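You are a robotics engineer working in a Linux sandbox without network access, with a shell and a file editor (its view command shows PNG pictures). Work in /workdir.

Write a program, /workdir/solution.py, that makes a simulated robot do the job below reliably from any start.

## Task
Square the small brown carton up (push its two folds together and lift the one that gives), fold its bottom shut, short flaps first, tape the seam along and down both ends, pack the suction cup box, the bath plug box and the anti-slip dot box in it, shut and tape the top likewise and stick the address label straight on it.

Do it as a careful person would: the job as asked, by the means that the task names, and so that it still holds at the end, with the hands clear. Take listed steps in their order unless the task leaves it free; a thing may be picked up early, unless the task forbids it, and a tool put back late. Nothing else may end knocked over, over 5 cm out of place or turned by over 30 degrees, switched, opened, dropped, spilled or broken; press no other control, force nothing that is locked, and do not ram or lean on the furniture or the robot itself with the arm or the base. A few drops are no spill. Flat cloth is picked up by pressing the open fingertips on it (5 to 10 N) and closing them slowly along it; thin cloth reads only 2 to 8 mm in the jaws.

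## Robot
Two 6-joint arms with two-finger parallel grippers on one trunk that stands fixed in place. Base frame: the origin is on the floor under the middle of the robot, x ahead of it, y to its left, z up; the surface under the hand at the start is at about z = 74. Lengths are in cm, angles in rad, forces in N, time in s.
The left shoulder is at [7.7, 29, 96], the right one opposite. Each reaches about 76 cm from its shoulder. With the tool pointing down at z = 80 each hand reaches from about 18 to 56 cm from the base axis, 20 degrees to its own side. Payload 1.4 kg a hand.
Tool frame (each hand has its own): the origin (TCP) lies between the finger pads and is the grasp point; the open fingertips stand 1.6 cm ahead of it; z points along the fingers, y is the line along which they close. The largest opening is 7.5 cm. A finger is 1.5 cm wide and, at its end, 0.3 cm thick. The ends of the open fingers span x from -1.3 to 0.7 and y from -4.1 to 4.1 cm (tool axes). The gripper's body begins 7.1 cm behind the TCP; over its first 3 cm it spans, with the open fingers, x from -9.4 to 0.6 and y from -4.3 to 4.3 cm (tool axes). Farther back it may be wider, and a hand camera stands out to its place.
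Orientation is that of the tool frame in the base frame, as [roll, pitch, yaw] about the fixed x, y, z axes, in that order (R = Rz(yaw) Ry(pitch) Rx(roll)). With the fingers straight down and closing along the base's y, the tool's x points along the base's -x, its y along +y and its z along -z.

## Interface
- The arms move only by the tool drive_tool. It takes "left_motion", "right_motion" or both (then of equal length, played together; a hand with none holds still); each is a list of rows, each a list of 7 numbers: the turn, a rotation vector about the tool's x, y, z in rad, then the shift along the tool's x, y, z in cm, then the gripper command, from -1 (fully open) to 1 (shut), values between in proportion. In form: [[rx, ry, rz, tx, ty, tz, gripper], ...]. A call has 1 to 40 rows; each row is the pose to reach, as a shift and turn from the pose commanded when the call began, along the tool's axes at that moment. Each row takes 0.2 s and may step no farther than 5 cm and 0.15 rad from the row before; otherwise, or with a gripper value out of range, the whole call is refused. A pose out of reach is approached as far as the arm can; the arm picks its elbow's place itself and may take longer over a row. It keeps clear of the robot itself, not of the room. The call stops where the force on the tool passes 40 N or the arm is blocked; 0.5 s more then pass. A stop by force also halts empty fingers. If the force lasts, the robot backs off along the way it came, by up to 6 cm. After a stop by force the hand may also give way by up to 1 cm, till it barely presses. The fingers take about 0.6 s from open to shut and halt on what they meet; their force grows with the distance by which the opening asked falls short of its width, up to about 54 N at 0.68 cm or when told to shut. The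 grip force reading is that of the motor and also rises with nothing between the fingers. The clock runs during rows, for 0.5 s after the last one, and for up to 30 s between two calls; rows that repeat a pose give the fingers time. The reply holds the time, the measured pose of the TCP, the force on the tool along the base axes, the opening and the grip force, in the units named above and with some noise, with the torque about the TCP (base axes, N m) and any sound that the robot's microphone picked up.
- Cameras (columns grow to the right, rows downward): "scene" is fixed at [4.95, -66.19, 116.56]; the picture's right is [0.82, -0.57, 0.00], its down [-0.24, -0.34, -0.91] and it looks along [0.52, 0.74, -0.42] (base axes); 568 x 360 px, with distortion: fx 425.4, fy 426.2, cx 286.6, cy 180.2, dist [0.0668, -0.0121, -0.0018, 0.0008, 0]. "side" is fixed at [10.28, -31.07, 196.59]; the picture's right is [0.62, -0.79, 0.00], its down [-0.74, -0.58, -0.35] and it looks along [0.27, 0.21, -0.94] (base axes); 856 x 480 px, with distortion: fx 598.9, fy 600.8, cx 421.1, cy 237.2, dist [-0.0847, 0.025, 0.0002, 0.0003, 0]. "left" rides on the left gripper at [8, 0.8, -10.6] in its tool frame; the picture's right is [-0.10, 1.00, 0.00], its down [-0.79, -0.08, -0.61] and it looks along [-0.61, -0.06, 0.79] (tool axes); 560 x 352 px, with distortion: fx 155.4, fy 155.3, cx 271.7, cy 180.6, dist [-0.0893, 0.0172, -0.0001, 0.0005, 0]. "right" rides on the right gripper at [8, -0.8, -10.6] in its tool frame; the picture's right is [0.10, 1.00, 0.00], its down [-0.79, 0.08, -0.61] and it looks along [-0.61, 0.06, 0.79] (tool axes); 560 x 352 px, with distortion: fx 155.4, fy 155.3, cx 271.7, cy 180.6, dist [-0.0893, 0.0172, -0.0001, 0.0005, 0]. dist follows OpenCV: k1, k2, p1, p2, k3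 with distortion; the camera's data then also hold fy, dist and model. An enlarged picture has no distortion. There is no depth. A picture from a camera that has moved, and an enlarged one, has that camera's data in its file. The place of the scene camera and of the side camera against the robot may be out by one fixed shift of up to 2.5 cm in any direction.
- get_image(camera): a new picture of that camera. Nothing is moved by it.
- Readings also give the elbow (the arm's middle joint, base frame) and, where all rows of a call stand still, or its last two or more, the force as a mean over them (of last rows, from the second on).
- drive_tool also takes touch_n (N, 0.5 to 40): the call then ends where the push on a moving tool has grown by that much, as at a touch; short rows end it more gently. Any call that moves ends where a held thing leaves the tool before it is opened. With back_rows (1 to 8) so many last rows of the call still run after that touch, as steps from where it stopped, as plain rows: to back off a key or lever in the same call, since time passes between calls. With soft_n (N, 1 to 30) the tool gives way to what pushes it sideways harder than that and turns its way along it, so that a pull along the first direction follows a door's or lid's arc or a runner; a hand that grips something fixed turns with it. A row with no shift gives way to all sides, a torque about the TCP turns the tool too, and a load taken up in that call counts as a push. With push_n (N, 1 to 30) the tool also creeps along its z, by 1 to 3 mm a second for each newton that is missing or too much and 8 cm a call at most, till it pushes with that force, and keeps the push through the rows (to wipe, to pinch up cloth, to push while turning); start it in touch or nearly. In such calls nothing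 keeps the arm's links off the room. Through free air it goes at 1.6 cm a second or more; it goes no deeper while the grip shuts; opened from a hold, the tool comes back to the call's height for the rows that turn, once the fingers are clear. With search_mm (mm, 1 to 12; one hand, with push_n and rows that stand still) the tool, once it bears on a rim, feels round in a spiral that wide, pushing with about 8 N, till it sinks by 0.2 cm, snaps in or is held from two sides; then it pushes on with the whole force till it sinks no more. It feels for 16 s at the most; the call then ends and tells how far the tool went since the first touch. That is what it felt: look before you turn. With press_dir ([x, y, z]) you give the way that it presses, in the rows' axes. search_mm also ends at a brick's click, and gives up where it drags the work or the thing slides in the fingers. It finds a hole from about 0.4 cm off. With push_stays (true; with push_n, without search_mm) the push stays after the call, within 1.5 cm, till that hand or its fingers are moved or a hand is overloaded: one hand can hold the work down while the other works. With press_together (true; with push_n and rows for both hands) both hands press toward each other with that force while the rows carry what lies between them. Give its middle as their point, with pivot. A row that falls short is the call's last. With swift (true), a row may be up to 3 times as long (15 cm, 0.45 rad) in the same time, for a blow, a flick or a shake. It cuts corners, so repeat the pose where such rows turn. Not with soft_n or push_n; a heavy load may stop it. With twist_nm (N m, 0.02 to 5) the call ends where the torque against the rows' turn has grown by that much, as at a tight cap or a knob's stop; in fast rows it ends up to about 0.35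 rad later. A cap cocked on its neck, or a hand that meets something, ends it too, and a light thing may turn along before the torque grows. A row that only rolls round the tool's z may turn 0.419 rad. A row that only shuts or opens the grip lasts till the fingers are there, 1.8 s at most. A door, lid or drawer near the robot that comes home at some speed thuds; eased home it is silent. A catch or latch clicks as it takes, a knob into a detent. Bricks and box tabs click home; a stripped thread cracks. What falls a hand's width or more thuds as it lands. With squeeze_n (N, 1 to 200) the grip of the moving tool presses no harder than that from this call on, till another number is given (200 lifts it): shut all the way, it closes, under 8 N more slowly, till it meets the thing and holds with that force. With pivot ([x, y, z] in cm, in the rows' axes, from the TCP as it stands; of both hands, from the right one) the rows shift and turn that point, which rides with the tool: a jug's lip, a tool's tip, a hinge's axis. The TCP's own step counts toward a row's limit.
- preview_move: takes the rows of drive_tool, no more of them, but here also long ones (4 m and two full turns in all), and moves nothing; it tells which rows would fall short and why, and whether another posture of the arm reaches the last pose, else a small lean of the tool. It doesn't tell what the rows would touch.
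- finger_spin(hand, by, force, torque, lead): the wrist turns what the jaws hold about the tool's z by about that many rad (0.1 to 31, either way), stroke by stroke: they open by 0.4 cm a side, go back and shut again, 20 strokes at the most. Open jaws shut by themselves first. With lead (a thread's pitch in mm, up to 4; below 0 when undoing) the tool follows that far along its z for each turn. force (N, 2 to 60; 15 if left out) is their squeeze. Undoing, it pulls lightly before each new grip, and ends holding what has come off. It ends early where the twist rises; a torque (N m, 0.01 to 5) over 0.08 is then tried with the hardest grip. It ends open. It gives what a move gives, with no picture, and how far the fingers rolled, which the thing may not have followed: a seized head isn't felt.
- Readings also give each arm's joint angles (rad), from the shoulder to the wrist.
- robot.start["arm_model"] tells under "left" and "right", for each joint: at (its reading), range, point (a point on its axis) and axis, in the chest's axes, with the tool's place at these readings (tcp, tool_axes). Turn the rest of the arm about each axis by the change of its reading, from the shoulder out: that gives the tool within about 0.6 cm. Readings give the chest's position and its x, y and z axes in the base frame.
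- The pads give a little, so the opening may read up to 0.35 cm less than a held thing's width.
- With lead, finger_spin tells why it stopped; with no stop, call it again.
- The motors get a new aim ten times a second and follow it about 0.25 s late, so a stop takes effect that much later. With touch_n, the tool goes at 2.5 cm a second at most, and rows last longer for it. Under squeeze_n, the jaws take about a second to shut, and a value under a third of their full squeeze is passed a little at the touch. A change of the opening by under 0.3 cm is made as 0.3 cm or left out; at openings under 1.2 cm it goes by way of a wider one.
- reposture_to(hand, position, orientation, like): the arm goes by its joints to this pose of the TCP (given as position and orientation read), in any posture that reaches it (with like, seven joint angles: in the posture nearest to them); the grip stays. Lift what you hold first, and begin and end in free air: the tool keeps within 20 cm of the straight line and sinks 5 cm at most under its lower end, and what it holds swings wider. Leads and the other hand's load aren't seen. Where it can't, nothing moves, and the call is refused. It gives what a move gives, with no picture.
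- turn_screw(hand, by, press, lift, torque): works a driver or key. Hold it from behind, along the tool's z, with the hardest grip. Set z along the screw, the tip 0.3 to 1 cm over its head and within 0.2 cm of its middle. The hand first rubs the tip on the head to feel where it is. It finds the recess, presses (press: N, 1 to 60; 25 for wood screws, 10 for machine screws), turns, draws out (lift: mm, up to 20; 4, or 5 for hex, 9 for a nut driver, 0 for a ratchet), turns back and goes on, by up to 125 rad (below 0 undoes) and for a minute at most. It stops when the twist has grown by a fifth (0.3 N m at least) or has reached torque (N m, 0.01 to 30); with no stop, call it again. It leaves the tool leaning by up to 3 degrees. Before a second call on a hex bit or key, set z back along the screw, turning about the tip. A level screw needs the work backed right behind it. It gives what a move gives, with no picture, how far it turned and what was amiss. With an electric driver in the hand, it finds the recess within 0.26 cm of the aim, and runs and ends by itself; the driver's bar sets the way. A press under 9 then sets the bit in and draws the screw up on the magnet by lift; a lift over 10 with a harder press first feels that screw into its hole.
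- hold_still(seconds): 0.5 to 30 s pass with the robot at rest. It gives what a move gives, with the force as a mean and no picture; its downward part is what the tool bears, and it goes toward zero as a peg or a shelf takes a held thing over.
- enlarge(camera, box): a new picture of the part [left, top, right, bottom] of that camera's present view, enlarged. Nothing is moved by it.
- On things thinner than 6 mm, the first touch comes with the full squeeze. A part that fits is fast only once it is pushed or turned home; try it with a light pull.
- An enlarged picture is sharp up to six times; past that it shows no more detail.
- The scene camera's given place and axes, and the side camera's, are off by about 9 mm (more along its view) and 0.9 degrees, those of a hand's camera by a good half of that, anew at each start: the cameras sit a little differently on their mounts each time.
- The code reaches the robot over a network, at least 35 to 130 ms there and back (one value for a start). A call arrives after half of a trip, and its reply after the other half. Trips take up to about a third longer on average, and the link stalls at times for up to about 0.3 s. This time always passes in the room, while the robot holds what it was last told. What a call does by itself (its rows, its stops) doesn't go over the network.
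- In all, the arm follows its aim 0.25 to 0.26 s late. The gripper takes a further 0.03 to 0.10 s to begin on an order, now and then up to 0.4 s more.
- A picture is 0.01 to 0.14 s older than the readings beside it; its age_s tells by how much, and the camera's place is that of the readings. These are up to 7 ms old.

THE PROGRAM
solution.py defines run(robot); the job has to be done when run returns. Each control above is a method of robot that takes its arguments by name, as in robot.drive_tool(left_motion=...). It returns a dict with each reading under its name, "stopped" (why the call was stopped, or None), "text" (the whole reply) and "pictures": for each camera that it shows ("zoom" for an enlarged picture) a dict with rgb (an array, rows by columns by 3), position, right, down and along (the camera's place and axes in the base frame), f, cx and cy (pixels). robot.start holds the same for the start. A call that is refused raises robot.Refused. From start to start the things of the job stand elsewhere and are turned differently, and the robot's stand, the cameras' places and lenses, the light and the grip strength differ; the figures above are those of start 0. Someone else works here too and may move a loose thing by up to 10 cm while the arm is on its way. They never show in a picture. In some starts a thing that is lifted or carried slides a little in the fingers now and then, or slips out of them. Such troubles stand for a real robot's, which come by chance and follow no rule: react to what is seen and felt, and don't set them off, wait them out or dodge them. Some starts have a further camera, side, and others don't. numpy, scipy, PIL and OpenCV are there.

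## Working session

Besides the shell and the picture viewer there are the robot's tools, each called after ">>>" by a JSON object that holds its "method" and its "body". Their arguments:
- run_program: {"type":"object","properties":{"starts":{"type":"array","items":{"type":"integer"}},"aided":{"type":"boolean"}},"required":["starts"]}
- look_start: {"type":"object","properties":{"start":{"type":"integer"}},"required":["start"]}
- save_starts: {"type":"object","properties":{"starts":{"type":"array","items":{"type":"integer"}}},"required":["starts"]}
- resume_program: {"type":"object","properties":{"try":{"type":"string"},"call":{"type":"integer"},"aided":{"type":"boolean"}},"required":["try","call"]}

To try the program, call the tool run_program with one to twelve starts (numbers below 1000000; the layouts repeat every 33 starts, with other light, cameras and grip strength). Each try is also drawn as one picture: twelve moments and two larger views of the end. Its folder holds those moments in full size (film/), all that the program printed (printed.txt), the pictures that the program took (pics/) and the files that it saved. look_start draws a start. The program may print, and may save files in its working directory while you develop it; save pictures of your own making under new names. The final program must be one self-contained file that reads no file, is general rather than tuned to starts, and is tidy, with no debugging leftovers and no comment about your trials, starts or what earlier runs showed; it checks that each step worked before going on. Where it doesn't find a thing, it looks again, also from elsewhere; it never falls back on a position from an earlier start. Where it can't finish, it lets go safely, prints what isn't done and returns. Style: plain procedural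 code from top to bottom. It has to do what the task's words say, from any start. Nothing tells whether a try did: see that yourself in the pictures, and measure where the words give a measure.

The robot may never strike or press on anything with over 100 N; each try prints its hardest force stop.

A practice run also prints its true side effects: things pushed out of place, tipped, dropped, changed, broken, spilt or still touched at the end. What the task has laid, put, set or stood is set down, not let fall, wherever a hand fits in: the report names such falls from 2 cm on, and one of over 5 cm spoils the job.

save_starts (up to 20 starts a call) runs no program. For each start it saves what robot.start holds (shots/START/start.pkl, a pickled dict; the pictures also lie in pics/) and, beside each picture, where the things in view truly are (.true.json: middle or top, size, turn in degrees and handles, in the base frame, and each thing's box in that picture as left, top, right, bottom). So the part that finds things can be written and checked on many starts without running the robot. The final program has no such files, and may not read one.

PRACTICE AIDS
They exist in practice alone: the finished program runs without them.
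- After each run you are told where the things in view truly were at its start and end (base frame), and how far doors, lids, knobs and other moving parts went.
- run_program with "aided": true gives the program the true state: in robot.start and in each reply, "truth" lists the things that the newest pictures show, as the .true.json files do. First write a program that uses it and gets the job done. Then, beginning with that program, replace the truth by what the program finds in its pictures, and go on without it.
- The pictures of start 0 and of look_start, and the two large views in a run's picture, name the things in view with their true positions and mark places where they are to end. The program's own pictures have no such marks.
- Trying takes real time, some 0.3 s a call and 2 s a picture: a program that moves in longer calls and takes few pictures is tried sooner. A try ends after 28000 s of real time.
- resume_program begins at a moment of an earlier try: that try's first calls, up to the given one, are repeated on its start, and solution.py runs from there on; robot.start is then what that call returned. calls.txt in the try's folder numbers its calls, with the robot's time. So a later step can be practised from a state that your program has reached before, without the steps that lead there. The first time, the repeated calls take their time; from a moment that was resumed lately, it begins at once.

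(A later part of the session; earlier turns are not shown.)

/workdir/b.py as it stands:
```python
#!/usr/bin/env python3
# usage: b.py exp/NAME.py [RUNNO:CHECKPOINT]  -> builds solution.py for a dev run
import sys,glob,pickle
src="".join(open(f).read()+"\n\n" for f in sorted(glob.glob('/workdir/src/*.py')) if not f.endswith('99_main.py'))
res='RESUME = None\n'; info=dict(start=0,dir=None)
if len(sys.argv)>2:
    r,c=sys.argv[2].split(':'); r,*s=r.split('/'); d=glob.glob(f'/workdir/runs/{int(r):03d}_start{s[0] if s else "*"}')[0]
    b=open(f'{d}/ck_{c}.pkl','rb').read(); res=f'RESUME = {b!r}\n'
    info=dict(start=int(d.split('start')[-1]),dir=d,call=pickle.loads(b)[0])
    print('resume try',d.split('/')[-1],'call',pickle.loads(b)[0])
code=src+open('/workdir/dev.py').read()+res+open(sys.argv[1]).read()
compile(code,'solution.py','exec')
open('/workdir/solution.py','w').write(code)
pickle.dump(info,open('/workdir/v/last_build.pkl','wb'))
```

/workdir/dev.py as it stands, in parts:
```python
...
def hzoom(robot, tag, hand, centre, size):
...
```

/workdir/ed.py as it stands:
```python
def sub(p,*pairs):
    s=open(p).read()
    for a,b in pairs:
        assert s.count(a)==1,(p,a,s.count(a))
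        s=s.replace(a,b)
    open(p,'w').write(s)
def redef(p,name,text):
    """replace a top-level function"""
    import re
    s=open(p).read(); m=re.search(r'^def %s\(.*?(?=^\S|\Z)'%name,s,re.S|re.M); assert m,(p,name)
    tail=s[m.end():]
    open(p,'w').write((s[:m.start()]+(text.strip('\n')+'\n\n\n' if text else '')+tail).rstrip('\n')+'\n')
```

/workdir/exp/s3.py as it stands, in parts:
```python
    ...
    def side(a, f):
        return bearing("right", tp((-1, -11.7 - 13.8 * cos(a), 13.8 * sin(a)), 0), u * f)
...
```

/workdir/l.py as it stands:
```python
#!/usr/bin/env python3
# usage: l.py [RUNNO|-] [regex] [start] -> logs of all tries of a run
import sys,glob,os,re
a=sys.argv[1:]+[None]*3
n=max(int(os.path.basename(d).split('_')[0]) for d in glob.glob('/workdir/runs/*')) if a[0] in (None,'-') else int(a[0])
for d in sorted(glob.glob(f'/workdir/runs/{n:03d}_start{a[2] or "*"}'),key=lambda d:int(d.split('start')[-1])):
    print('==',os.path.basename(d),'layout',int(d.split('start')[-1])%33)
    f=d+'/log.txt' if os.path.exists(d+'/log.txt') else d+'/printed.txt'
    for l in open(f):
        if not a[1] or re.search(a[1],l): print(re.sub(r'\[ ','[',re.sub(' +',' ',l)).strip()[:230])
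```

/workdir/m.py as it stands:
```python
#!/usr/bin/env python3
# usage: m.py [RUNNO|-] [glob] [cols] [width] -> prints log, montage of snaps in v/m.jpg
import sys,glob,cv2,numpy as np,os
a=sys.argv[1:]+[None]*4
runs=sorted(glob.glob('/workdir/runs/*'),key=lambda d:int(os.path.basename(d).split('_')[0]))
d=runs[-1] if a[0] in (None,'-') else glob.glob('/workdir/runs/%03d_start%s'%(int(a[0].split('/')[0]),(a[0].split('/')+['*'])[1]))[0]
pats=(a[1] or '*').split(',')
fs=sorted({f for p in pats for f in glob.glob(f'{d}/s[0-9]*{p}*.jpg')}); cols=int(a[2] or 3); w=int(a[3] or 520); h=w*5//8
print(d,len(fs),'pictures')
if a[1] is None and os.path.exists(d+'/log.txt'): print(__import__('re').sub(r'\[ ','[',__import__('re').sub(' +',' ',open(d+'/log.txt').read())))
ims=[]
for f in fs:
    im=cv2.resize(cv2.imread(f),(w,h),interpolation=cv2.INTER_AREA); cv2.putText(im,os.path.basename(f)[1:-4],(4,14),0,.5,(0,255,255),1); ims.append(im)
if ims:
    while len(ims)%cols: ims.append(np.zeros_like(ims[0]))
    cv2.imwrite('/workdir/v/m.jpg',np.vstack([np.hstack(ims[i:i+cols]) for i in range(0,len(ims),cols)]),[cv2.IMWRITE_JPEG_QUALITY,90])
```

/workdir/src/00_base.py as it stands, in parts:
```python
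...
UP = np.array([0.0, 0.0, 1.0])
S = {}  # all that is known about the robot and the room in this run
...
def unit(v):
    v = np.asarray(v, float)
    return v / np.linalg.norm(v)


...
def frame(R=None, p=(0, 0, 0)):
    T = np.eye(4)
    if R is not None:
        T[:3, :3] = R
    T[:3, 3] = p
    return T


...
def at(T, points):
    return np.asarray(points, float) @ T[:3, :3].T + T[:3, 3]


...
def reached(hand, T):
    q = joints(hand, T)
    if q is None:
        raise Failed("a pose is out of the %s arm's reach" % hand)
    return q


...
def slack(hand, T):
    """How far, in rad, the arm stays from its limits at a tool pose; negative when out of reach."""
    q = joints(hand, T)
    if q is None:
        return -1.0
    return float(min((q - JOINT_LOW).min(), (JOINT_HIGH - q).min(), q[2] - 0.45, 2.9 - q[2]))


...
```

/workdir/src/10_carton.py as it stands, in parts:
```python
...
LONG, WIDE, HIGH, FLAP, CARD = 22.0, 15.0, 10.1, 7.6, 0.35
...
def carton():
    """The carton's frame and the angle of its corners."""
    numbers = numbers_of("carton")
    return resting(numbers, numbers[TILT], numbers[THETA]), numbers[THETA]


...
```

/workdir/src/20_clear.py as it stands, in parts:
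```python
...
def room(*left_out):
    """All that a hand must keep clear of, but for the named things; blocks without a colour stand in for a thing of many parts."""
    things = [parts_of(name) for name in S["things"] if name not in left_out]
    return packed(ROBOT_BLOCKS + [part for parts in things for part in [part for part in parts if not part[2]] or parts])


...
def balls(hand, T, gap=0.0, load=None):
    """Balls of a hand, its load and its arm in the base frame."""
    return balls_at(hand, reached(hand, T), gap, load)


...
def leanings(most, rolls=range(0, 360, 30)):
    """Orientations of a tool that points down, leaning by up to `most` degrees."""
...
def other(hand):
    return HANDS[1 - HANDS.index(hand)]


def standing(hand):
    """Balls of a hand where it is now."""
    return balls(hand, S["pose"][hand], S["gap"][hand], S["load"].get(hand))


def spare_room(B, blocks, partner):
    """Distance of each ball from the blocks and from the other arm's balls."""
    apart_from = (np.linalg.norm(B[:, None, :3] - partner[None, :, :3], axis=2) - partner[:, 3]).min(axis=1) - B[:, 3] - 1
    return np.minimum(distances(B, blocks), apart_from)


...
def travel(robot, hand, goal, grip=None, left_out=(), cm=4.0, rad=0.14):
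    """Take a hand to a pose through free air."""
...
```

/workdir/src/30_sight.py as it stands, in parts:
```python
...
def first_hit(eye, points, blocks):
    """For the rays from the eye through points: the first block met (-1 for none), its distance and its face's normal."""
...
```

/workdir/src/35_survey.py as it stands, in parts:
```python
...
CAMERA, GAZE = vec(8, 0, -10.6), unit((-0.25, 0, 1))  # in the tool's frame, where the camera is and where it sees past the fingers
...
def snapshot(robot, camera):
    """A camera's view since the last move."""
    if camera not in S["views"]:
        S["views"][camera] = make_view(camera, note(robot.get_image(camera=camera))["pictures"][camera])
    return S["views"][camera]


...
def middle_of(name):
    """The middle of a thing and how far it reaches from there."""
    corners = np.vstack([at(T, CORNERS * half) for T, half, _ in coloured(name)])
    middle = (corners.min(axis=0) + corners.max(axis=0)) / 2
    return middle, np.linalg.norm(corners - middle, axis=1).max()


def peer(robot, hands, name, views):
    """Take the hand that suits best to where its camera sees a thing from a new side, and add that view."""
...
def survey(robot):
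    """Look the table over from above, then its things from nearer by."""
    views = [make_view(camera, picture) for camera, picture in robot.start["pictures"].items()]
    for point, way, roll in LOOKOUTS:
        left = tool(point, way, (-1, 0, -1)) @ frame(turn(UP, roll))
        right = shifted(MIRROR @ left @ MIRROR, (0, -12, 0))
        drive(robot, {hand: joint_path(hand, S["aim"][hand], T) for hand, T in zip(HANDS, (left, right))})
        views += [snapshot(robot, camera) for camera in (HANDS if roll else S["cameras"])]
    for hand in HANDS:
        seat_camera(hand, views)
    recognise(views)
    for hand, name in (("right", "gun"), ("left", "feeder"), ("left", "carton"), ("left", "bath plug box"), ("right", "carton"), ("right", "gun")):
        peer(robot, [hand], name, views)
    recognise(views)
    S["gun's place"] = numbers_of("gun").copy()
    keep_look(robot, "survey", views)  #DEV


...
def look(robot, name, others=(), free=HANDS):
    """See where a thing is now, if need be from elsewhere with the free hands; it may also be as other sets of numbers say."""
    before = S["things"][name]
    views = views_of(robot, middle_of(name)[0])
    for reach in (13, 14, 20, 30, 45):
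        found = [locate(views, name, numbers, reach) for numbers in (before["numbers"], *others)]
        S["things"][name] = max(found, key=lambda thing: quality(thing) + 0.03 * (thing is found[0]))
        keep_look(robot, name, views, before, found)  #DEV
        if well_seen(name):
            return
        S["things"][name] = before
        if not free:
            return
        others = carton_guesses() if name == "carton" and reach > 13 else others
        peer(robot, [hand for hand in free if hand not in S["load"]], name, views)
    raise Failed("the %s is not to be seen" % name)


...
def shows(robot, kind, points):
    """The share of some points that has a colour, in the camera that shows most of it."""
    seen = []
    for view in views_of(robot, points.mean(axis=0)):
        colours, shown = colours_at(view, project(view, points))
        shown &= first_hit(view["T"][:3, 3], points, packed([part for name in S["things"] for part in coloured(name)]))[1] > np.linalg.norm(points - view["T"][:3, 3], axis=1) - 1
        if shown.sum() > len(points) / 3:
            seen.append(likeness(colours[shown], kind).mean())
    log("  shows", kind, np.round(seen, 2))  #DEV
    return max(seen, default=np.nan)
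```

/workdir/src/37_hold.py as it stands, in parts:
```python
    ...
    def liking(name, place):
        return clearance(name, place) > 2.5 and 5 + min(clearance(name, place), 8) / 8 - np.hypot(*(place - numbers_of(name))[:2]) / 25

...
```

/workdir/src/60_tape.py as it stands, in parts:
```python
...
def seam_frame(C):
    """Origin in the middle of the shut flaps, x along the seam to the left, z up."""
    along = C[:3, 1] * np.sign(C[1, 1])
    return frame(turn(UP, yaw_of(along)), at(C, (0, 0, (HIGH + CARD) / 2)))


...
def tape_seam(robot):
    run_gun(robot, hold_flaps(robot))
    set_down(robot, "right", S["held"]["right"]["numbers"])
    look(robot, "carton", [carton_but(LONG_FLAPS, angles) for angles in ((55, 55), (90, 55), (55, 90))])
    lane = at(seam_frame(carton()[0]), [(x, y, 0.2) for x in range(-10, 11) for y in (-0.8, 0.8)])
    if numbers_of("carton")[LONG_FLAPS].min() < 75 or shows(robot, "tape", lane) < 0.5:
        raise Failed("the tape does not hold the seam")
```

```bash
cd /workdir && export OMP_NUM_THREADS=1 && cat src/30_sight.py
```

```text
# ---------------------------------------------------------------- seeing
# A thing is a set of coloured blocks that depends on a few numbers; these are fitted to the edges in the pictures.

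COLOURS = {  # hue, its spread, least and most saturation, in the plane of log(red / green) and log(blue / green)
    "card": (304.5, 14, 0.2, 0.56), "tape": (301, 11, 0.54, 2.0), "yellow": (283, 9, 0.5, 2.0), "brown": (303, 22, 0.17, 2.0),
    "green": (220, 25, 0.3, 2.0), "blue": (158, 13, 0.35, 2.0), "steel blue": (136, 12, 0.35, 2.0)}
CAMERA_SPREAD = (np.repeat((0.7, 1.5), 3), vec(0.35, 0.35, 0.35, 0.1, 0.1, 0.12, 0.3, 0.8, 1.5, 3.5, 1.4, 2.5, 0.35, 0.35, 0.25))  # fixed, on a hand
VIEW_SPREAD = (np.repeat((0.03, 0.05), 3), np.repeat((0.4, 0.15), 3))
FINGER_RIM = ((0.6, 4.12, 1.2), (0.6, 4.18, 0.5), (0.6, 4.36, -0.5), (0.6, 4.6, -1.5), (0.6, 5.02, -2.5), (0.6, 5.46, -3.5), (0.6, 5.86, -4.5),
              (0.4, 3.75, 1.2), (-0.6, 3.75, 0.5), (-1.5, 3.75, -0.5), (-2.2, 3.75, -1.5), (-2.9, 3.75, -2.5), (-3.5, 3.75, -3.5))
CORNERS = np.array([(x, y, z) for x in (-1, 1) for y in (-1, 1) for z in (-1, 1)], float)
EDGES = [(i, j) for i in range(8) for j in range(i) if np.abs(CORNERS[i] - CORNERS[j]).sum() == 2]


def likeness(colours, kind):
    """From 0 to 1, how well white-balanced colours match a kind."""
    logs = np.log(colours + 0.05)
    red, blue, light = logs[..., 0] - logs[..., 1], logs[..., 2] - logs[..., 1], colours.mean(axis=-1)
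    saturation = np.hypot(red, blue)
    if kind in COLOURS:
        hue, spread, least, most = COLOURS[kind]
        off = np.abs(wrap(np.degrees(np.arctan2(blue, red)) - hue))
        return np.clip(np.minimum(2 - 1.5 * off / spread, 0.5 + np.minimum(saturation - least, most - saturation) / 0.1), 0, 1)
    if kind == "dark":
        return np.clip(2.5 - light / 0.18, 0, 1)
    grey = np.clip(2.5 - saturation / 0.08, 0, 1)
    return grey * np.clip(light / 0.2 - 2.2 if kind == "white" else np.minimum(light / 0.1 - 3, (blue - red) / 0.06 + 1.3), 0, 1)


def painted_over(rgb):
    """The picture with the print on the small boxes covered in their own colours."""
    plain = np.ptp(np.log(rgb + 0.05), axis=2) < 0.6
    for kind, _ in GOODS.values():
        like = (likeness(rgb, kind) > 0.4).astype(np.uint8)
        for outline in cv2.findContours(cv2.dilate(like, np.ones((5, 5))), cv2.RETR_EXTERNAL, cv2.CHAIN_APPROX_SIMPLE)[0]:
            if cv2.contourArea(outline) > 80:
                hull = cv2.erode(cv2.fillConvexPoly(0 * like, cv2.convexHull(outline), 1), np.ones((5, 5))) > 0
                if like[hull].sum() > 0.25 * hull.sum():
                    rgb[hull & plain & (like == 0)] = np.median(rgb[hull & (like > 0)], axis=0)
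    return rgb


def make_view(camera, picture):
    """A picture with its white balanced, its camera's data and the arms as they stood."""
    rgb = cv2.GaussianBlur(np.asarray(picture["rgb"], np.float32), (0, 0), 0.7)
    some = rgb[::4, ::4].reshape(-1, 3)
    greys = some[(np.ptp(np.log(some + 8), axis=1) < 0.3) & (some.max(axis=1) < 250)]
    white = np.median(greys[greys.sum(axis=1) >= np.percentile(greys.sum(axis=1), 65)], axis=0) if len(greys) else vec(140, 140, 140)
    axes = Rotation.from_matrix(np.column_stack([picture[axis] for axis in ("right", "down", "along")])).as_matrix()
    view = dict(camera=camera, rgb=painted_over((rgb / white).astype(np.float32)), mount=frame(axes, picture["position"]), numbers=np.zeros(6),
                focus=vec(picture["f"], picture.get("fy", picture["f"])), middle=vec(picture["cx"], picture["cy"]),
                lens=np.asarray(picture.get("dist", np.zeros(5)), float))
    if camera in HANDS:
        view.update(mount=inv(S["read"][camera]) @ view["mount"], joints=joints(camera, S["read"][camera], AS_READ))
    S["cameras"].setdefault(camera, dict(numbers=np.zeros(15 if camera in HANDS else 6), seat=np.zeros(3)))
    view["T"] = camera_pose(view)
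    view["hidden"] = arms_in(view)
    return view


def nudge(numbers):
    """The pose for a turn in degrees and a shift."""
    return frame(cv2.Rodrigues(np.radians(numbers[:3]))[0], numbers[3:6])


def camera_pose(view, numbers=None):
    """A camera's numbers are the error of its mount and, for a hand's camera, its arm's joint offsets and shift."""
    camera = S["cameras"][view["camera"]]
    numbers = camera["numbers"] if numbers is None else numbers
    T = view["mount"] @ frame(None, camera["seat"]) @ nudge(numbers) @ nudge(view["numbers"])
    if view["camera"] in HANDS:
        return arm_chain(view["camera"], view["joints"], skew_for(view["camera"], numbers[6:12], numbers[12:]))[0] @ T
    return T


def project(view, points):
    """Pixels of points; those behind the camera or far outside its view get a place well off the picture."""
    d = at(inv(view["T"]), points)
    depth = np.maximum(d[..., 2], 1e-3)
    x, y = d[..., 0] / depth, d[..., 1] / depth
    k1, k2, p1, p2, k3 = view["lens"]
    r = np.minimum(x * x + y * y, 9.0)
    scale = 1 + r * (k1 + r * (k2 + r * k3)) if view["camera"] in HANDS else 1 + np.minimum(r, 1) * (k1 + np.minimum(r, 1) * k2)
    bent = np.stack([x * scale + 2 * p1 * x * y + p2 * (r + 2 * x * x), y * scale + p1 * (r + 2 * y * y) + 2 * p2 * x * y], axis=-1)
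    return np.clip(bent * view["focus"] + view["middle"], -5e3, 5e3)


def arms_in(view):
    """Mask of the picture where the robot and what it holds may be."""
    mask = np.zeros(view["rgb"].shape[:2], np.uint8)
    eye, circle = view["T"][:3, 3], np.array([(cos(a), sin(a)) for a in range(0, 360, 30)])
    for hand in HANDS:
        own, B = hand == view["camera"], standing(hand)
        shoulder, elbow = arm_chain(hand, reached(hand, S["pose"][hand]))[1][:2]
        B = np.vstack([B] + [np.r_[shoulder + (elbow - shoulder) * t, 4.5] for t in (0, 0.25, 0.5)])
        groups = [np.arange(0, FINGERS, 2), np.arange(1, FINGERS, 2)] + [[i] for i in range(FINGERS, len(B))]
        for group in groups:
            outline = []
            for ball in B[group]:
                to = ball[:3] - eye
                radius = ball[3] + (0.4 if own else 1.2)
                if to @ view["T"][:3, 2] > 2 * radius and not (own and np.linalg.norm(to) < 10.5 and len(group) == 1):
                    side = unit(cross(to, view["T"][:3, 1]))
                    outline.append(project(view, ball[:3] + radius * circle @ np.array([side, unit(cross(to, side))])))
            if outline:
                cv2.fillConvexPoly(mask, cv2.convexHull(np.vstack(outline).astype(np.int32)), 1)
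    return mask


def colours_at(view, pixels):
    """Colours at pixels, and whether each of these lies in the picture and is not hidden by the robot."""
    flat = pixels.reshape(-1, 2).astype(np.float32)
    flat = np.vstack([flat, np.zeros((-len(flat) % 256, 2), np.float32)]).reshape(-1, 256, 2)
    count = pixels[..., 0].size
    colours = cv2.remap(view["rgb"], flat, None, cv2.INTER_LINEAR, borderMode=cv2.BORDER_REPLICATE).reshape(-1, 3)[:count]
    hidden = cv2.remap(view["hidden"], flat, None, cv2.INTER_NEAREST, borderValue=1).ravel()[:count]
    return colours.reshape(*pixels.shape[:-1], 3), hidden.reshape(pixels.shape[:-1]) == 0


def seat_camera(hand, views):
    """Find how a hand's camera is shifted on its mount from the rims of the open fingers in its pictures."""
    own = [view for view in views if view["camera"] == hand]
    lightest = dict(own[0], rgb=np.minimum(np.max([view["rgb"] for view in own], axis=0), 0.6), hidden=0 * own[0]["hidden"], T=own[0]["mount"])
    for step in (0.2, 0.04):
        shifts, contrast = S["cameras"][hand]["seat"] + step * np.array(list(product(range(-8, 9), range(-8, 9), range(-14, 15)))), 0
        for (x, y, z), side in product(FINGER_RIM, (1, -1)):
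            pixels, out = project(lightest, vec(x, side * y, z) - shifts @ lightest["T"][:3, :3].T), vec(2 * side * np.sign(y - 4), 0)
            contrast += (colours_at(lightest, pixels + out)[0] - colours_at(lightest, pixels - out)[0]).sum(axis=1)
        S["cameras"][hand]["seat"] = shifts[contrast.argmax()]
    for view in own:
        view["T"] = camera_pose(view)


def first_hit(eye, points, blocks):
    """For the rays from the eye through points: the first block met (-1 for none), its distance and its face's normal."""
    R, p, half = blocks
    rays = (points - eye) / np.linalg.norm(points - eye, axis=1)[:, None]
    origin, way = np.einsum("bi,bij->bj", eye - p, R)[:, None], rays @ R + 1e-12
    middle, width = -origin / way, half[:, None] / np.abs(way)
    enter, leave = (middle - width).max(axis=2), (middle + width).min(axis=2)
    enter = np.where((enter < leave) & (enter > 0), enter, np.inf)
    which, each = enter.argmin(axis=0), np.arange(len(points))
    distance, face = enter[which, each], (middle - width)[which, each].argmax(axis=1)
    return np.where(np.isfinite(distance), which, -1), distance, R[which, :, face]


def coloured(name, numbers=None):
    return [part for part in parts_of(name, numbers) if part[2]]


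def edge_points(parts):
    """Points on the blocks' edges: the block of each, and its place and its edge's direction in that block's frame."""
    owners, places, ways = [], [], []
    for index, (_, half, _) in enumerate(parts):
        for i, j in EDGES:
            a, b = CORNERS[i] * half, CORNERS[j] * half
            length = np.abs(a - b).sum()
            count = int(min(length / 1.3, 4 * math.sqrt(length) - 2) + 0.3)
            places += [(a + (b - a) * (k + 0.5) / count) / half for k in range(count)]
            owners += [index] * count
            ways += [(b - a) / length] * count
    return np.array(owners), np.array(places), np.array(ways)


def placed(parts, owners, places):
    R, p, half = packed(parts)
    return np.einsum("nij,nj->ni", R[owners], places * half[owners]) + p[owners]


def find_edges(view, parts, samples, others, reach):
    """Look across a thing's visible edges for their place in a picture, up to `reach` pixels away.

    Gives the samples used, their normals in the picture, where along these the edges lie, and a weight for each."""
    owners, places, ways = samples
    eye, P = camera_pose(view)[:3, 3], placed(parts, owners, places)
    across = np.cross(np.einsum("nij,nj->ni", packed(parts)[0][owners], ways), P - eye)
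    distance = np.linalg.norm(P - eye, axis=1)
    across *= (distance / view["focus"][0] / (np.linalg.norm(across, axis=1) + 1e-9))[:, None]
    blocks, use = packed(parts + others), np.flatnonzero(colours_at(view, project(view, P))[1])
    (a, far_a, face_a), (b, far_b, face_b) = (first_hit(eye, P[use] + across[use] * side, blocks) for side in (0.4, -0.4))
    flip = far_b < far_a
    inner, outer = np.where(flip, b, a), np.where(flip, a, b)
    seen = (inner >= 0) & (inner < len(parts)) & (np.abs(np.minimum(far_a, far_b) - distance[use]) < 0.45)
    across[use[~flip]] *= -1
    use, inner, outer, near, far = use[seen], inner[seen], outer[seen], np.minimum(far_a, far_b)[seen], np.maximum(far_a, far_b)[seen]
    kinds = np.array([kind for _, _, kind in parts + others] + [""])
    beyond, far_beyond, face_beyond = first_hit(eye, P[use] + across[use] * 2.5, blocks)
    _, _, face_within = first_hit(eye, P[use] - across[use] * 2.5, blocks)
    outline = (kinds[outer] != kinds[inner]) & (kinds[beyond] != kinds[inner])
    crease = (kinds[beyond] == kinds[inner]) & (np.abs((face_beyond * face_within).sum(axis=1)) < 0.8) & (np.abs((face_a * face_b).sum(axis=1)) < 0.8)[seen]
    step = (kinds[outer] == kinds[inner]) & (kinds[beyond] == kinds[inner]) & (far - near > 2)
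    use, inner, outline = (v[outline | crease | step] for v in (use, inner, outline))
    if not len(use):
        return use, np.zeros((0, 2)), np.zeros(0), np.zeros(0), outline
    pixels = project(view, P[use])
    tangents = project(view, P[use] + 0.02 * np.einsum("nij,nj->ni", packed(parts)[0][owners[use]], ways[use])) - pixels
    tangents /= np.linalg.norm(tangents, axis=1)[:, None] + 1e-12
    normals = tangents[:, ::-1] * vec(1, -1)
    normals *= np.sign((normals * (project(view, P[use] + across[use]) - pixels)).sum(axis=1))[:, None]
    offsets = np.arange(-reach - 3, reach + 4)
    colours, shown = colours_at(view, pixels[:, None, None] + normals[:, None, None] * offsets[:, None, None] + tangents[:, None, None] * vec(-1.5, 0, 1.5)[:, None])
    colours, shown = colours.mean(axis=2), shown.all(axis=2)
    like = np.zeros(shown.shape)
    for kind in set(kinds[inner]):
        like[kinds[inner] == kind] = likeness(colours[kinds[inner] == kind], kind)
    contrast = np.linalg.norm(np.sqrt(colours[:, 2:]) - np.sqrt(colours[:, :-2]), axis=2)
    before, here, after = contrast[:, 1:-3], contrast[:, 2:-2], contrast[:, 3:-1]
    inside, outside = np.maximum(like[:, :-6], like[:, 1:-5]), like[:, 6:]
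    worth = here / (here + 0.05) * (here >= before) * (here > after) * (here > 0.015) * shown[:, :-6] * shown[:, 6:]
    worth *= np.where(outline[:, None], inside * (1 - 0.85 * outside), 0.4 * inside * outside)
    best = (worth / (1 + (offsets[3:-3] / reach) ** 2)).argmax(axis=1)
    each = np.arange(len(use))
    before, here, after = before[each, best], here[each, best], after[each, best]
    found = offsets[3:-3][best] + 0.5 * (before - after) / np.minimum(before - 2 * here + after, -1e-6)
    return use, normals, (normals * pixels).sum(axis=1) + found, worth[each, best], outline


def camera_slopes(view):
    """How a view's own numbers would have to change to stand in for each of its camera's."""
    numbers = S["cameras"][view["camera"]]["numbers"]
    steps = [inv(view["T"]) @ camera_pose(view, numbers + 0.01 * axis) for axis in np.eye(len(numbers))]
    return np.array([np.r_[np.degrees([D[2, 1], D[0, 2], D[1, 0]]), D[:3, 3]] for D in steps]).T / 0.01


def fit(views, spreads, reaches=(14, 9, 6, 4, 3), calibrate=False):
    """Adjust things, each within about its spread, and the views' errors to the edges in the pictures.

    Each thing is left with the doubt in its numbers, the count of its outline's points in view and the share of them found."""
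    things, cameras = S["things"], sorted({view["camera"] for view in views}) if calibrate else []
    owners = [things[name] for name in spreads] + views + [S["cameras"][camera] for camera in cameras]
    starts = np.cumsum([0] + [len(owner["numbers"]) for owner in owners])
    columns = {id(owner): slice(a, b) for owner, a, b in zip(owners, starts, starts[1:])}
    expected = np.r_[np.concatenate([numbers_of(name) for name in spreads]), np.zeros(starts[-1] - starts[len(spreads)])]
    spread = 1e-4 + np.concatenate(list(spreads.values()) + [VIEW_SPREAD[view["camera"] in HANDS] for view in views]
                                   + [CAMERA_SPREAD[camera in HANDS] for camera in cameras])
    samples = {name: edge_points(coloured(name)) for name in spreads}
    for reach in reaches:
        parts, rows, misses, weights = {name: coloured(name) for name in things}, [], [], []
        for name in spreads:
            P, found_count, count = placed(parts[name], *samples[name][:2]), 0, 0
            slopes = np.stack([placed(coloured(name, numbers_of(name) + 0.01 * axis), *samples[name][:2]) - P for axis in np.eye(len(spreads[name]))], 2) / 0.01
            others = [part for key, more in parts.items() if key != name for part in more]
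            for view in views:
                use, normals, found, worth, outline = find_edges(view, parts[name], samples[name], others, reach)
                here = (normals * project(view, P[use])).sum(axis=1)
                pull = np.column_stack([((normals * project(view, P[use] + 0.01 * axis)).sum(axis=1) - here) / 0.01 for axis in np.eye(3)])
                row, own_pull = np.zeros((len(use), starts[-1])), pull @ view["T"][:3, :3]
                row[:, columns[id(things[name])]] = np.einsum("ni,nij->nj", pull, slopes[use])
                row[:, columns[id(view)]] = -np.hstack([np.radians(np.cross(at(inv(view["T"]), P[use]), own_pull)), own_pull])
                if calibrate:
                    row[:, columns[id(S["cameras"][view["camera"]])]] = row[:, columns[id(view)]] @ camera_slopes(view)
                blur = np.hypot(1, 0.12 * np.linalg.norm(pull, axis=1))
                rows, misses, weights = rows + [row / blur[:, None]], misses + [(found - here) / blur], weights + [worth]
                found_count, count = found_count + ((np.abs(found - here) < 2 * blur) & (worth > 0.15))[outline].sum(), count + outline.sum()
            things[name].update(count=count, share=found_count / max(count, 1))
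        J, miss, weight = np.vstack(rows), np.concatenate(misses), np.concatenate(weights)
        now, step = np.concatenate([owner["numbers"] for owner in owners]), np.zeros(starts[-1])
        for scale in (0.6, 0.4, 0.25, 0.2, 0.2):
            w = weight / (1 + ((miss - J @ step) / (scale * reach)) ** 2) ** 2 / (reach / 2.5) ** 2
            normal = (J.T * w) @ J + np.diag(spread ** -2.0)
            step = np.linalg.solve(normal, (J.T * w) @ miss + (expected - now) / spread ** 2)
        doubt = np.sqrt(np.diag(np.linalg.inv(normal)))
        for owner in owners:
            owner.update(numbers=(now + step)[columns[id(owner)]], doubt=doubt[columns[id(owner)]])
        for view in views:
            view["T"] = camera_pose(view)


def colour_map(views, kind, points):
    """How far the views agree that points have a colour."""
    total, count = 0.0, 0.3
    for view in views:
        colours, shown = colours_at(view, project(view, points))
        away = np.linalg.norm(points - view["T"][:3, 3], axis=-1)
        weight = shown * np.clip(view["focus"][0] * (view["T"][2, 3] - TABLE) / away ** 2 / 2, 0.05, 1)
        total, count = total + weight * likeness(colours, kind), count + weight
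    return total / count


def marks(parts):
    """For each colour of some blocks, points just within their rims and just outside, with the weight of each."""
    found = {}
    for kind in {kind for _, _, kind in parts if kind}:
        alike, rims = [part for part in parts if part[2] == kind], {1: [], -1: []}
        band = np.clip(0.2 * max(half[:2].min() for _, half, _ in alike), 0.7, 2.5)
        for (T, half, _), sign in product(alike, rims):
            a, b = np.maximum(half[:2] - sign * band, 0.1)
            xs, ys = (np.linspace(-end, end, 2 + int(end / band / 1.5)) for end in (a, b))
            heights = (-half[2], half[2]) if half[2] > 1 else (half[2],)
            rims[sign] += list(at(T, list(product(xs, (-b, b), heights)) + list(product((-a, a), ys[1:-1], heights))))
        inner, outer = (np.array(rim)[np.unique(np.round(np.array(rim) / band / 2), axis=0, return_index=True)[1]] for rim in rims.values())
        outer = outer[distances(np.c_[outer, np.zeros(len(outer))], packed(alike)) > 0.6 * band]
        found[kind] = np.vstack([inner, outer]), np.r_[np.full(len(inner), 1 / len(inner)), np.full(len(outer), -1 / len(outer))]
    return found


def search(views, parts, middle, reach, yaws, taken=None):
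    """The likeliest few x, y and turn, within reach of a place and outside what is taken, for blocks that are given at zero."""
    wanted = marks(parts)
    rim = int(max(np.linalg.norm(points[:, :2], axis=1).max() for points, _ in wanted.values())) + 2
    grid = np.stack(np.meshgrid(*[np.arange(-reach - rim, reach + rim + 1.0)] * 2, [0.0], indexing="ij"), -1)[:, :, 0] + (*middle[:2], 0)
    scores = np.zeros((len(yaws), 2 * reach + 1, 2 * reach + 1))
    if taken:
        places = grid[rim:-rim, rim:-rim].reshape(-1, 3) + UP * (TABLE + 0.6)
        scores -= ((distances(np.c_[places, np.ones(len(places))], taken) < 0) | (over_table(places) < 0)).reshape(scores.shape[1:])
    for kind, (points, weights) in wanted.items():
        heights = (2 * points[:, 2]).round() / 2
        maps = {height: colour_map(views, kind, grid + UP * height) for height in set(heights)}
        for score, yaw in zip(scores, yaws):
            for (x, y, _), height, weight in zip((points @ turn(UP, yaw).T + rim).round().astype(int), heights, weights / len(wanted)):
                score += weight * maps[height][x:x + 2 * reach + 1, y:y + 2 * reach + 1]
    found = []
    for _ in range(6):
        k, x, y = np.unravel_index(scores.argmax(), scores.shape)
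        found.append((scores[k, x, y], vec(middle[0] + x - reach, middle[1] + y - reach, yaws[k])))
        scores[np.abs(np.subtract(yaws, yaws[k])) < 25, max(0, x - 2):x + 3, max(0, y - 2):y + 3] = -1
    return found
```

```bash
cd /workdir && export OMP_NUM_THREADS=1 && python - <<'E'
from ed import *
redef('src/35_survey.py','peer','''def peer(robot, hands, middle, size, liking, left_out=None):
    """Take the hand that suits best to where its camera sees round a point, along a direction that a function likes; gives that view."""
    blocks, options = room(), []
    for hand, R, distance in product(hands, leanings(60), (17 + size, 22 + 1.4 * size)):
        T = frame(R, middle - R @ (CAMERA + GAZE * distance))
        if slack(hand, T) > 0.1:
            options.append((liking(R @ GAZE) - 0.08 * np.abs(reached(hand, T) - reached(hand, S["pose"][hand])).sum() - distance / 100, hand, T))
    for _, hand, T in sorted(options, key=lambda option: -option[0]):
        clear = spare_room(balls(hand, T, 7.5), blocks, standing(other(hand))).min() > 4
        if clear and first_hit(at(T, CAMERA), middle[None], room(left_out))[1][0] > np.linalg.norm(middle - at(T, CAMERA)):
            travel(robot, hand, T)
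            return [snapshot(robot, hand)]
    return []


def new_view(robot, hands, name, views):
    """Add to the views one of a thing from a new side."""
    middle, size = middle_of(name)
    known = [unit(middle - view["T"][:3, 3]) for view in views if np.linalg.norm(middle - view["T"][:3, 3]) < 24 + 1.5 * size]
    views += peer(robot, hands, middle, size, lambda gaze: min([np.linalg.norm(gaze - way) for way in known] + [0.8]), name)
''')
sub('src/35_survey.py',("        peer(robot, [hand], name, views)","        new_view(robot, [hand], name, views)"),
("        peer(robot, [hand for hand in free","        new_view(robot, [hand for hand in free"),
("    return max(seen, default=np.nan)","    return seen"),
('"""The share of some points that has a colour, in the camera that shows most of it."""','"""For each camera that can see some points, the share of them that has a colour."""'))
sub('src/60_tape.py',('shows(robot, "tape", lane) < 0.5','max(shows(robot, "tape", lane), default=1) < 0.5'))
E
cat > exp/ends.py <<'E'
def experiment(robot):
    B = seam_frame(carton()[0])
    for hand, sign in (("left", 1), ("right", -1)):
        p = at(B, (sign * (LONG / 2 + CARD + 0.1), 0, -3)); way = unit(-sign * B[:3, 0] - 0.5 * UP)
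        v = peer(robot, [hand], p, 2, lambda gaze: 2 * gaze @ way)
        hzoom(robot, "end", hand, p, 13)
        for z in range(1, 8):
            shows(robot, "tape", at(B, [(sign * (LONG / 2 + CARD + 0.1), y, -z) for y in (-1, 0, 1)]))
E
./b.py exp/ends.py 64/103:s12
```

```text
resume try 064_start103 call 552
```

>>> {"method": "resume_program", "body": {"try": "064_start103", "call": 552, "aided": true}}

```text
start 103: the program ran to its end; ended at 1068 s after 13 calls; force stops 1, the hardest at 42 N; side effects: none; picture: runs/065_start103/film.png
truly, at the start (base frame, cm): suction cup box middle [38.0, 22.9, 75.8], turned 35.0 degrees; small brown carton inside top [42.9, -4.2, 81.8], turned -99.0 degrees; bath plug box middle [54.8, 29.9, 75.5], turned -126.0 degrees; anti-slip dot box middle [34.6, 39.7, 75.3], turned 34.0 degrees; address label middle [67.3, 22.6, 81.5], turned -103.0 degrees; small brown carton back bottom flap middle [36.2, -18.3, 75.1], turned to 0.0 degrees (shut 90.0, open 0.0); small brown carton front bottom flap middle [38.5, -3.5, 74.2], turned to 0.0 degrees (shut 90.0, open 0.0); small brown carton left bottom flap middle [39.4, -0.1, 74.8], turned to 0.0 degrees (shut 90.0, open 0.0); small brown carton right bottom flap middle [36.0, -21.8, 74.4], turned to -0.0 degrees (shut 90.0, open 0.0); small brown carton back wall middle [45.0, -19.7, 75.1], turned to 178.0 degrees (shut 90.0, open 0.0); small brown carton left wall middle [47.8, -1.4, 74.8], turned to 2.0 degrees (shut 90.0, open 0.0); small brown carton right wall middle [44.4, -23.2, 74.4], turned to 2.0 degrees (shut 90.0, open 0.0); small brown carton back top flap middle [53.7, -21.0, 75.1], turned to 0.0 degrees (shut 90.0, open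 0.0); small brown carton front top flap middle [56.1, -6.2, 74.2], turned to 0.0 degrees (shut 90.0, open 0.0); small brown carton left top flap middle [56.2, -2.7, 74.8], turned to 0.0 degrees (shut 90.0, open 0.0); small brown carton right top flap middle [52.8, -24.4, 74.4], turned to -0.0 degrees (shut 90.0, open 0.0)
truly, at the end (base frame, cm): small brown carton middle [43.8, -2.1, 79.2], turned -27.0 degrees; address label middle [67.3, 22.6, 81.5], turned -103.0 degrees; small brown carton left top flap middle [34.0, -5.6, 83.9], turned to 90.0 degrees (shut 90.0, open 0.0); small brown carton right top flap middle [47.1, -12.4, 83.9], turned to 90.0 degrees (shut 90.0, open 0.0); small brown carton left wall middle [30.6, -4.0, 79.2], turned to 88.5 degrees (shut 90.0, open 0.0); small brown carton right wall middle [50.6, -14.0, 79.2], turned to 88.5 degrees (shut 90.0, open 0.0); small brown carton back top flap middle [39.0, -12.6, 84.3], turned to 90.3 degrees (shut 90.0, open 0.0); small brown carton back wall middle [37.3, -16.0, 79.2], turned to 91.5 degrees (shut 90.0, open 0.0); small brown carton front top flap middle [42.1, -5.5, 84.3], turned to 89.6 degrees (shut 90.0, open 0.0); small brown carton right bottom flap middle [47.1, -12.4, 74.5], turned to 89.7 degrees (shut 90.0, open 0.0); blue tape gun middle [53.5, -42.4, 76.9], turned 41.0 degrees; small brown carton back bottom flap middle [39.0, -12.6, 74.2], turned to 90.0 degrees (shut 90.0, open 0.0); leaflet middle [75.3, -8.3, 87.3], turned -88.0 degrees; wrapping paper stack middle [67.9, -60.0, 75.2], turned -87.0 degrees
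truly, parts that move: small brown carton back bottom flap turns from 90 (shut) to 0 (open) degrees: 0 at the start, 0 to 90.6 on the way, 90 at the end; small brown carton front bottom flap turns from 90 (shut) to 0 (open) degrees: 0 at the start, 0 to 90.6 on the way, 90 at the end; small brown carton left bottom flap turns from 90 (shut) to 0 (open) degrees: 0 at the start, 0 to 102.4 on the way, 89.7 at the end; small brown carton right bottom flap turns from 90 (shut) to 0 (open) degrees: -0 at the start, -0 to 102.5 on the way, 89.7 at the end; small brown carton back wall turns from 90 (shut) to 0 (open) degrees: 178 at the start, 91.5 to 178 on the way, 91.5 at the end; small brown carton left wall turns from 90 (shut) to 0 (open) degrees: 2 at the start, 2 to 88.5 on the way, 88.5 at the end; small brown carton right wall turns from 90 (shut) to 0 (open) degrees: 2 at the start, 2 to 88.5 on the way, 88.5 at the end; small brown carton back top flap turns from 90 (shut) to 0 (open) degrees: 0 at the start, 0 to 90.4 on the way, 90.3 at the end
```

```bash
cd /workdir && ./l.py - | cut -c1-200; ./m.py - end 2 700; ./b.py exp/ends.py 63/105:s5
```

```text
== 065_start103 layout 4
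shows tape [1. 0.]
shows tape [1.]
shows tape [1.]
shows tape [0. 1.]
shows tape [0. 1.]
shows tape [0. 1.]
shows tape [0. 1.]
shows tape [0. 0.]
shows tape [0. 0.]
shows tape [0. 0.]
shows tape [0. 0.]
shows tape [0. 0.]
shows tape [0. 0.]
shows tape [0. 0.]
real time 21 s, calls 565, sim 1068 s
/workdir/runs/065_start103 2 pictures
resume try 063_start105 call 247
```

View /workdir/v/m.jpg

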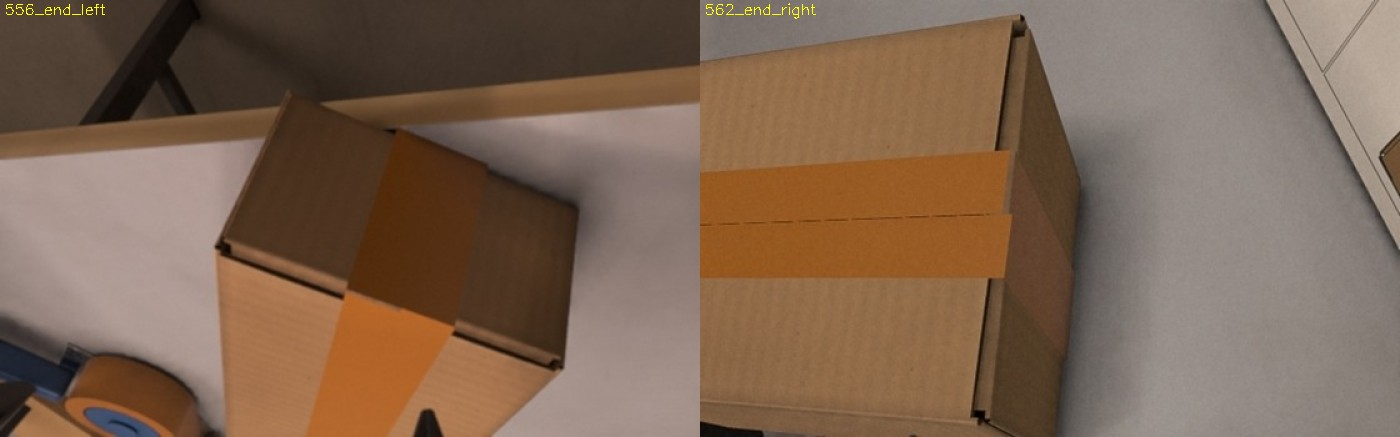

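>>> {"method": "resume_program", "body": {"try": "063_start105", "call": 247, "aided": true}}

```text
start 105: the program ran to its end; ended at 592 s after 13 calls; force stops 1, the hardest at 40 N; side effects: none; picture: runs/066_start105/film.png
truly, at the start (base frame, cm): suction cup box middle [27.3, 21.3, 75.8], turned -141.0 degrees; small brown carton inside top [40.8, -1.4, 81.8], turned -83.0 degrees; bath plug box middle [32.0, 32.1, 75.5], turned 3.0 degrees; anti-slip dot box middle [45.2, 37.6, 75.3], turned 112.0 degrees; address label middle [55.5, 21.9, 81.5], turned -83.0 degrees; small brown carton left bottom flap middle [36.4, 1.6, 74.8], turned to 0.0 degrees (shut 90.0, open 0.0); small brown carton front bottom flap middle [36.4, -1.9, 74.2], turned to 0.0 degrees (shut 90.0, open 0.0); small brown carton back bottom flap middle [38.1, -16.8, 75.1], turned to 0.0 degrees (shut 90.0, open 0.0); small brown carton left wall middle [44.8, 2.6, 74.8], turned to 2.0 degrees (shut 90.0, open 0.0); small brown carton right bottom flap middle [38.9, -20.2, 74.4], turned to -0.0 degrees (shut 90.0, open 0.0); small brown carton back wall middle [46.9, -15.8, 75.1], turned to 178.0 degrees (shut 90.0, open 0.0); small brown carton left top flap middle [53.3, 3.6, 74.8], turned to 0.0 degrees (shut 90.0, open 0.0); small brown carton right wall middle [47.3, -19.3, 74.4], turned to 2.0 degrees (shut 90.0, open 0.0); small brown carton front top flap middle [54.0, 0.1, 74.2], turned to 0.0 degrees (shut 90.0, open 0.0); small brown carton back top flap middle [55.7, -14.8, 75.1], turned to 0.0 degrees (shut 90.0, open 0.0); label feeder middle [58.8, 22.3, 77.7], turned -83.0 degrees
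truly, at the end (base frame, cm): small brown carton middle [33.6, -11.2, 86.6], turned -44.0 degrees; suction cup box middle [26.6, 22.4, 75.8], turned -127.0 degrees; small brown carton inside top [39.0, -5.8, 91.1], turned -44.0 degrees; bath plug box middle [32.0, 32.1, 75.5], turned 3.0 degrees; anti-slip dot box middle [45.2, 37.6, 75.3], turned 112.0 degrees; address label middle [58.2, 29.1, 81.5], turned -106.0 degrees; small brown carton left bottom flap middle [33.8, -0.9, 90.6], turned to 101.5 degrees (shut 90.0, open 0.0); small brown carton left wall middle [31.2, 1.9, 86.6], turned to 87.5 degrees (shut 90.0, open 0.0); small brown carton right wall middle [47.2, -13.8, 86.6], turned to 87.5 degrees (shut 90.0, open 0.0); small brown carton right bottom flap middle [44.6, -11.1, 90.7], turned to 99.4 degrees (shut 90.0, open 0.0); small brown carton back bottom flap middle [42.1, -3.4, 91.7], turned to 90.5 degrees (shut 90.0, open 0.0); small brown carton front bottom flap middle [36.3, -8.5, 91.7], turned to 90.6 degrees (shut 90.0, open 0.0); small brown carton left top flap middle [31.2, 1.8, 78.2], turned to 0.2 degrees (shut 90.0, open 0.0); small brown carton back wall middle [44.8, -0.7, 86.6], turned to 92.5 degrees (shut 90.0, open 0.0); small brown carton right top flap middle [47.2, -13.8, 78.2], turned to 0.1 degrees (shut 90.0, open 0.0); small brown carton back top flap middle [44.8, -0.7, 77.8], turned to 0.5 degrees (shut 90.0, open 0.0)
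truly, parts that move: small brown carton left bottom flap turns from 90 (shut) to 0 (open) degrees: 0 at the start, -0.5 to 168.6 on the way, 101.5 at the end; small brown carton front bottom flap turns from 90 (shut) to 0 (open) degrees: 0 at the start, -2.8 to 90.7 on the way, 90.6 at the end; small brown carton back bottom flap turns from 90 (shut) to 0 (open) degrees: 0 at the start, -8.9 to 90.7 on the way, 90.5 at the end; small brown carton left wall turns from 90 (shut) to 0 (open) degrees: 2 at the start, 2 to 135 on the way, 87.5 at the end; small brown carton right bottom flap turns from 90 (shut) to 0 (open) degrees: -0 at the start, -0 to 166.6 on the way, 99.4 at the end; small brown carton back wall turns from 90 (shut) to 0 (open) degrees: 178 at the start, 45 to 178 on the way, 92.5 at the end; small brown carton left top flap turns from 90 (shut) to 0 (open) degrees: 0 at the start, 0 to 0.3 on the way, 0.2 at the end; small brown carton right wall turns from 90 (shut) to 0 (open) degrees: 2 at the start, 2 to 135 on the way, 87.5 at the end
```

```bash
cd /workdir && ./m.py - end 2 700; ./l.py 63 "roll|heard" 105 | cut -c1-110; ./l.py 63 "roll|heard" 103 | cut -c1-110
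```

```text
/workdir/runs/066_start105 2 pictures
== 063_start105 layout 6
#220 roll [-13.5 -5. 0. 0. 0. ] -> [-13.2 0.2 -5.3] 1 gun [0.1 0.1 0. ] box [-0. 0.1]
#221 drive_tool heard: rip
#221 roll [-12.5 -4.7 0. 7. 0. ] -> [-12. 0.3 -4.8] 1 gun [-0.3 0.1 0.1] box [-0. 0.1]
#222 drive_tool heard: rip
#222 roll [-12.5 -0.5 0. 5. 3. ] -> [-8.6 -0.2 1.2] 5 gun [0. 0.2 0.1] box [-0. 0.1]
#223 roll [-12.2 0.8 0. 3. 3. ] -> [-8.9 0. 2. ] 4 gun [0.1 0.1 0.1] box [-0. 0.1]
#224 drive_tool heard: snap, rip, rip
#224 roll [-3. 1.2 0. 2. -7. ] -> [-1.4 0.2 1. ] 3 gun [0.1 0.1 0.3] box [-0. 0.1]
#229 drive_tool heard: rip, rip, rip
#229 roll [8. 1.2 -48. 0. -7. ] -> [7.4 0.2 1. ] -48 gun [0.3 0. -0.3] box [0.1 0.2]
#230 drive_tool heard: rip
#230 roll [12. 1.2 -48. -1. -6. ] -> [10.3 0.8 1.1] -51 gun [0.3 0. -0.4] box [0.1 0.2]
#231 roll [12. 1.2 -48. 1. -6. ] -> [14.2 -0.3 -0.8] -43 gun [0.5 0.1 -0.5] box [-0. 0.1]
#233 drive_tool heard: rip
#233 roll [12.5 -2. -48. -6. -1. ] -> [11.9 0.2 -2.2] -48 gun [0.8 -0. -0.4] box [-0. 0.1]
#234 drive_tool heard: rip
#234 roll [12.5 -5. -48. -6. 0. ] -> [11.9 0.2 -4.7] -48 gun [0.7 -0. -0.5] box [-0. 0.1]
#235 roll [12.5 -5. -48. -6. -2. ] -> [12. 0.4 -5.7] -49 gun [0.7 0. -0.4] box [-0.1 0.2]
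#237 roll [13. -5. -48. 0. 0.] -> [13.4 -0.1 -5. ] -48 gun [0.3 -0. -0.7] box [-0.1 0.2]
#238 roll [19.5 -5. -18. 0. 0. ] -> [19.3 0.2 -5. ] -18 gun [0.4 0.1 -0.5] box [-0.1 0.2]
#240 drive_tool heard: snap
#240 roll [19.5 6. -10. 0. 0. ] -> [19.6 -0.1 5.8] -10 gun [0.7 0.1 -0.4] box [-0.1 0.2]
== 063_start103 layout 4
#153 roll [-13.5 -5. 0. 0. 0. ] -> [-13.4 0.1 -5.2] 1 gun [0.3 0.3 0.1] box [0.5 0.1]
#154 drive_tool heard: rip
#154 roll [-12.5 -4.8 0. 7. 0. ] -> [-11.9 0.2 -4.8] 1 gun [-0. 0.3 0.2] box [0.5 0.1]
#155 drive_tool heard: rip
#155 roll [-12.5 -0.5 0. 5. 3. ] -> [-8.3 -0. 1.1] 5 gun [0.3 0.3 0.2] box [0.5 0.1]
#156 roll [-12.2 0.8 0. 3. 3. ] -> [-8.9 -0.1 2.1] 4 gun [0.4 0.2 0.1] box [0.5 0.1]
#157 drive_tool heard: rip, rip
#157 roll [-3. 1.2 0. 2. -7. ] -> [-1.3 0.3 1. ] 3 gun [0.4 0.2 0.2] box [0.5 0.1]
#162 drive_tool heard: rip, rip, rip
#162 roll [8. 1.2 -48. 0. -7. ] -> [7.4 0.5 1. ] -48 gun [0.5 -0. -0.2] box [0.5 0.2]
#163 drive_tool heard: rip
#163 roll [12. 1.2 -48. -1. -6. ] -> [10.3 1.1 1.1] -51 gun [0.5 -0. -0.3] box [0.5 0.2]
#164 roll [12. 1.2 -48. 1. -6. ] -> [14.1 -0.2 -0.9] -44 gun [0.6 -0.1 -0.4] box [0.5 0.2]
#166 drive_tool heard: rip
#166 roll [12.5 -2. -48. -6. -1. ] -> [12.1 0.1 -2.1] -48 gun [1. -0. -0.4] box [0.5 0.2]
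#167 drive_tool heard: rip
#167 roll [12.5 -5. -48. -6. 0. ] -> [12.1 -0.1 -4.6] -48 gun [1. -0. -0.4] box [0.5 0.2]
#168 roll [12.5 -5. -48. -6. -2. ] -> [12.1 0.2 -5.3] -48 gun [1. 0. -0.5] box [0.5 0.2]
#170 roll [13. -5. -48. 0. 0.] -> [13.6 -0.4 -4.8] -47 gun [0.6 -0.1 -0.4] box [0.5 0.2]
#171 roll [19.5 -5. -18. 0. 0. ] -> [19.4 0.2 -5. ] -18 gun [0.6 0. -0.3] box [0.5 0.2]
#173 drive_tool heard: snap
#173 roll [19.5 6. -10. 0. 0. ] -> [19.5 0. 6.2] -10 gun [1. 0.2 -0.2] box [0.5 0.2]
```

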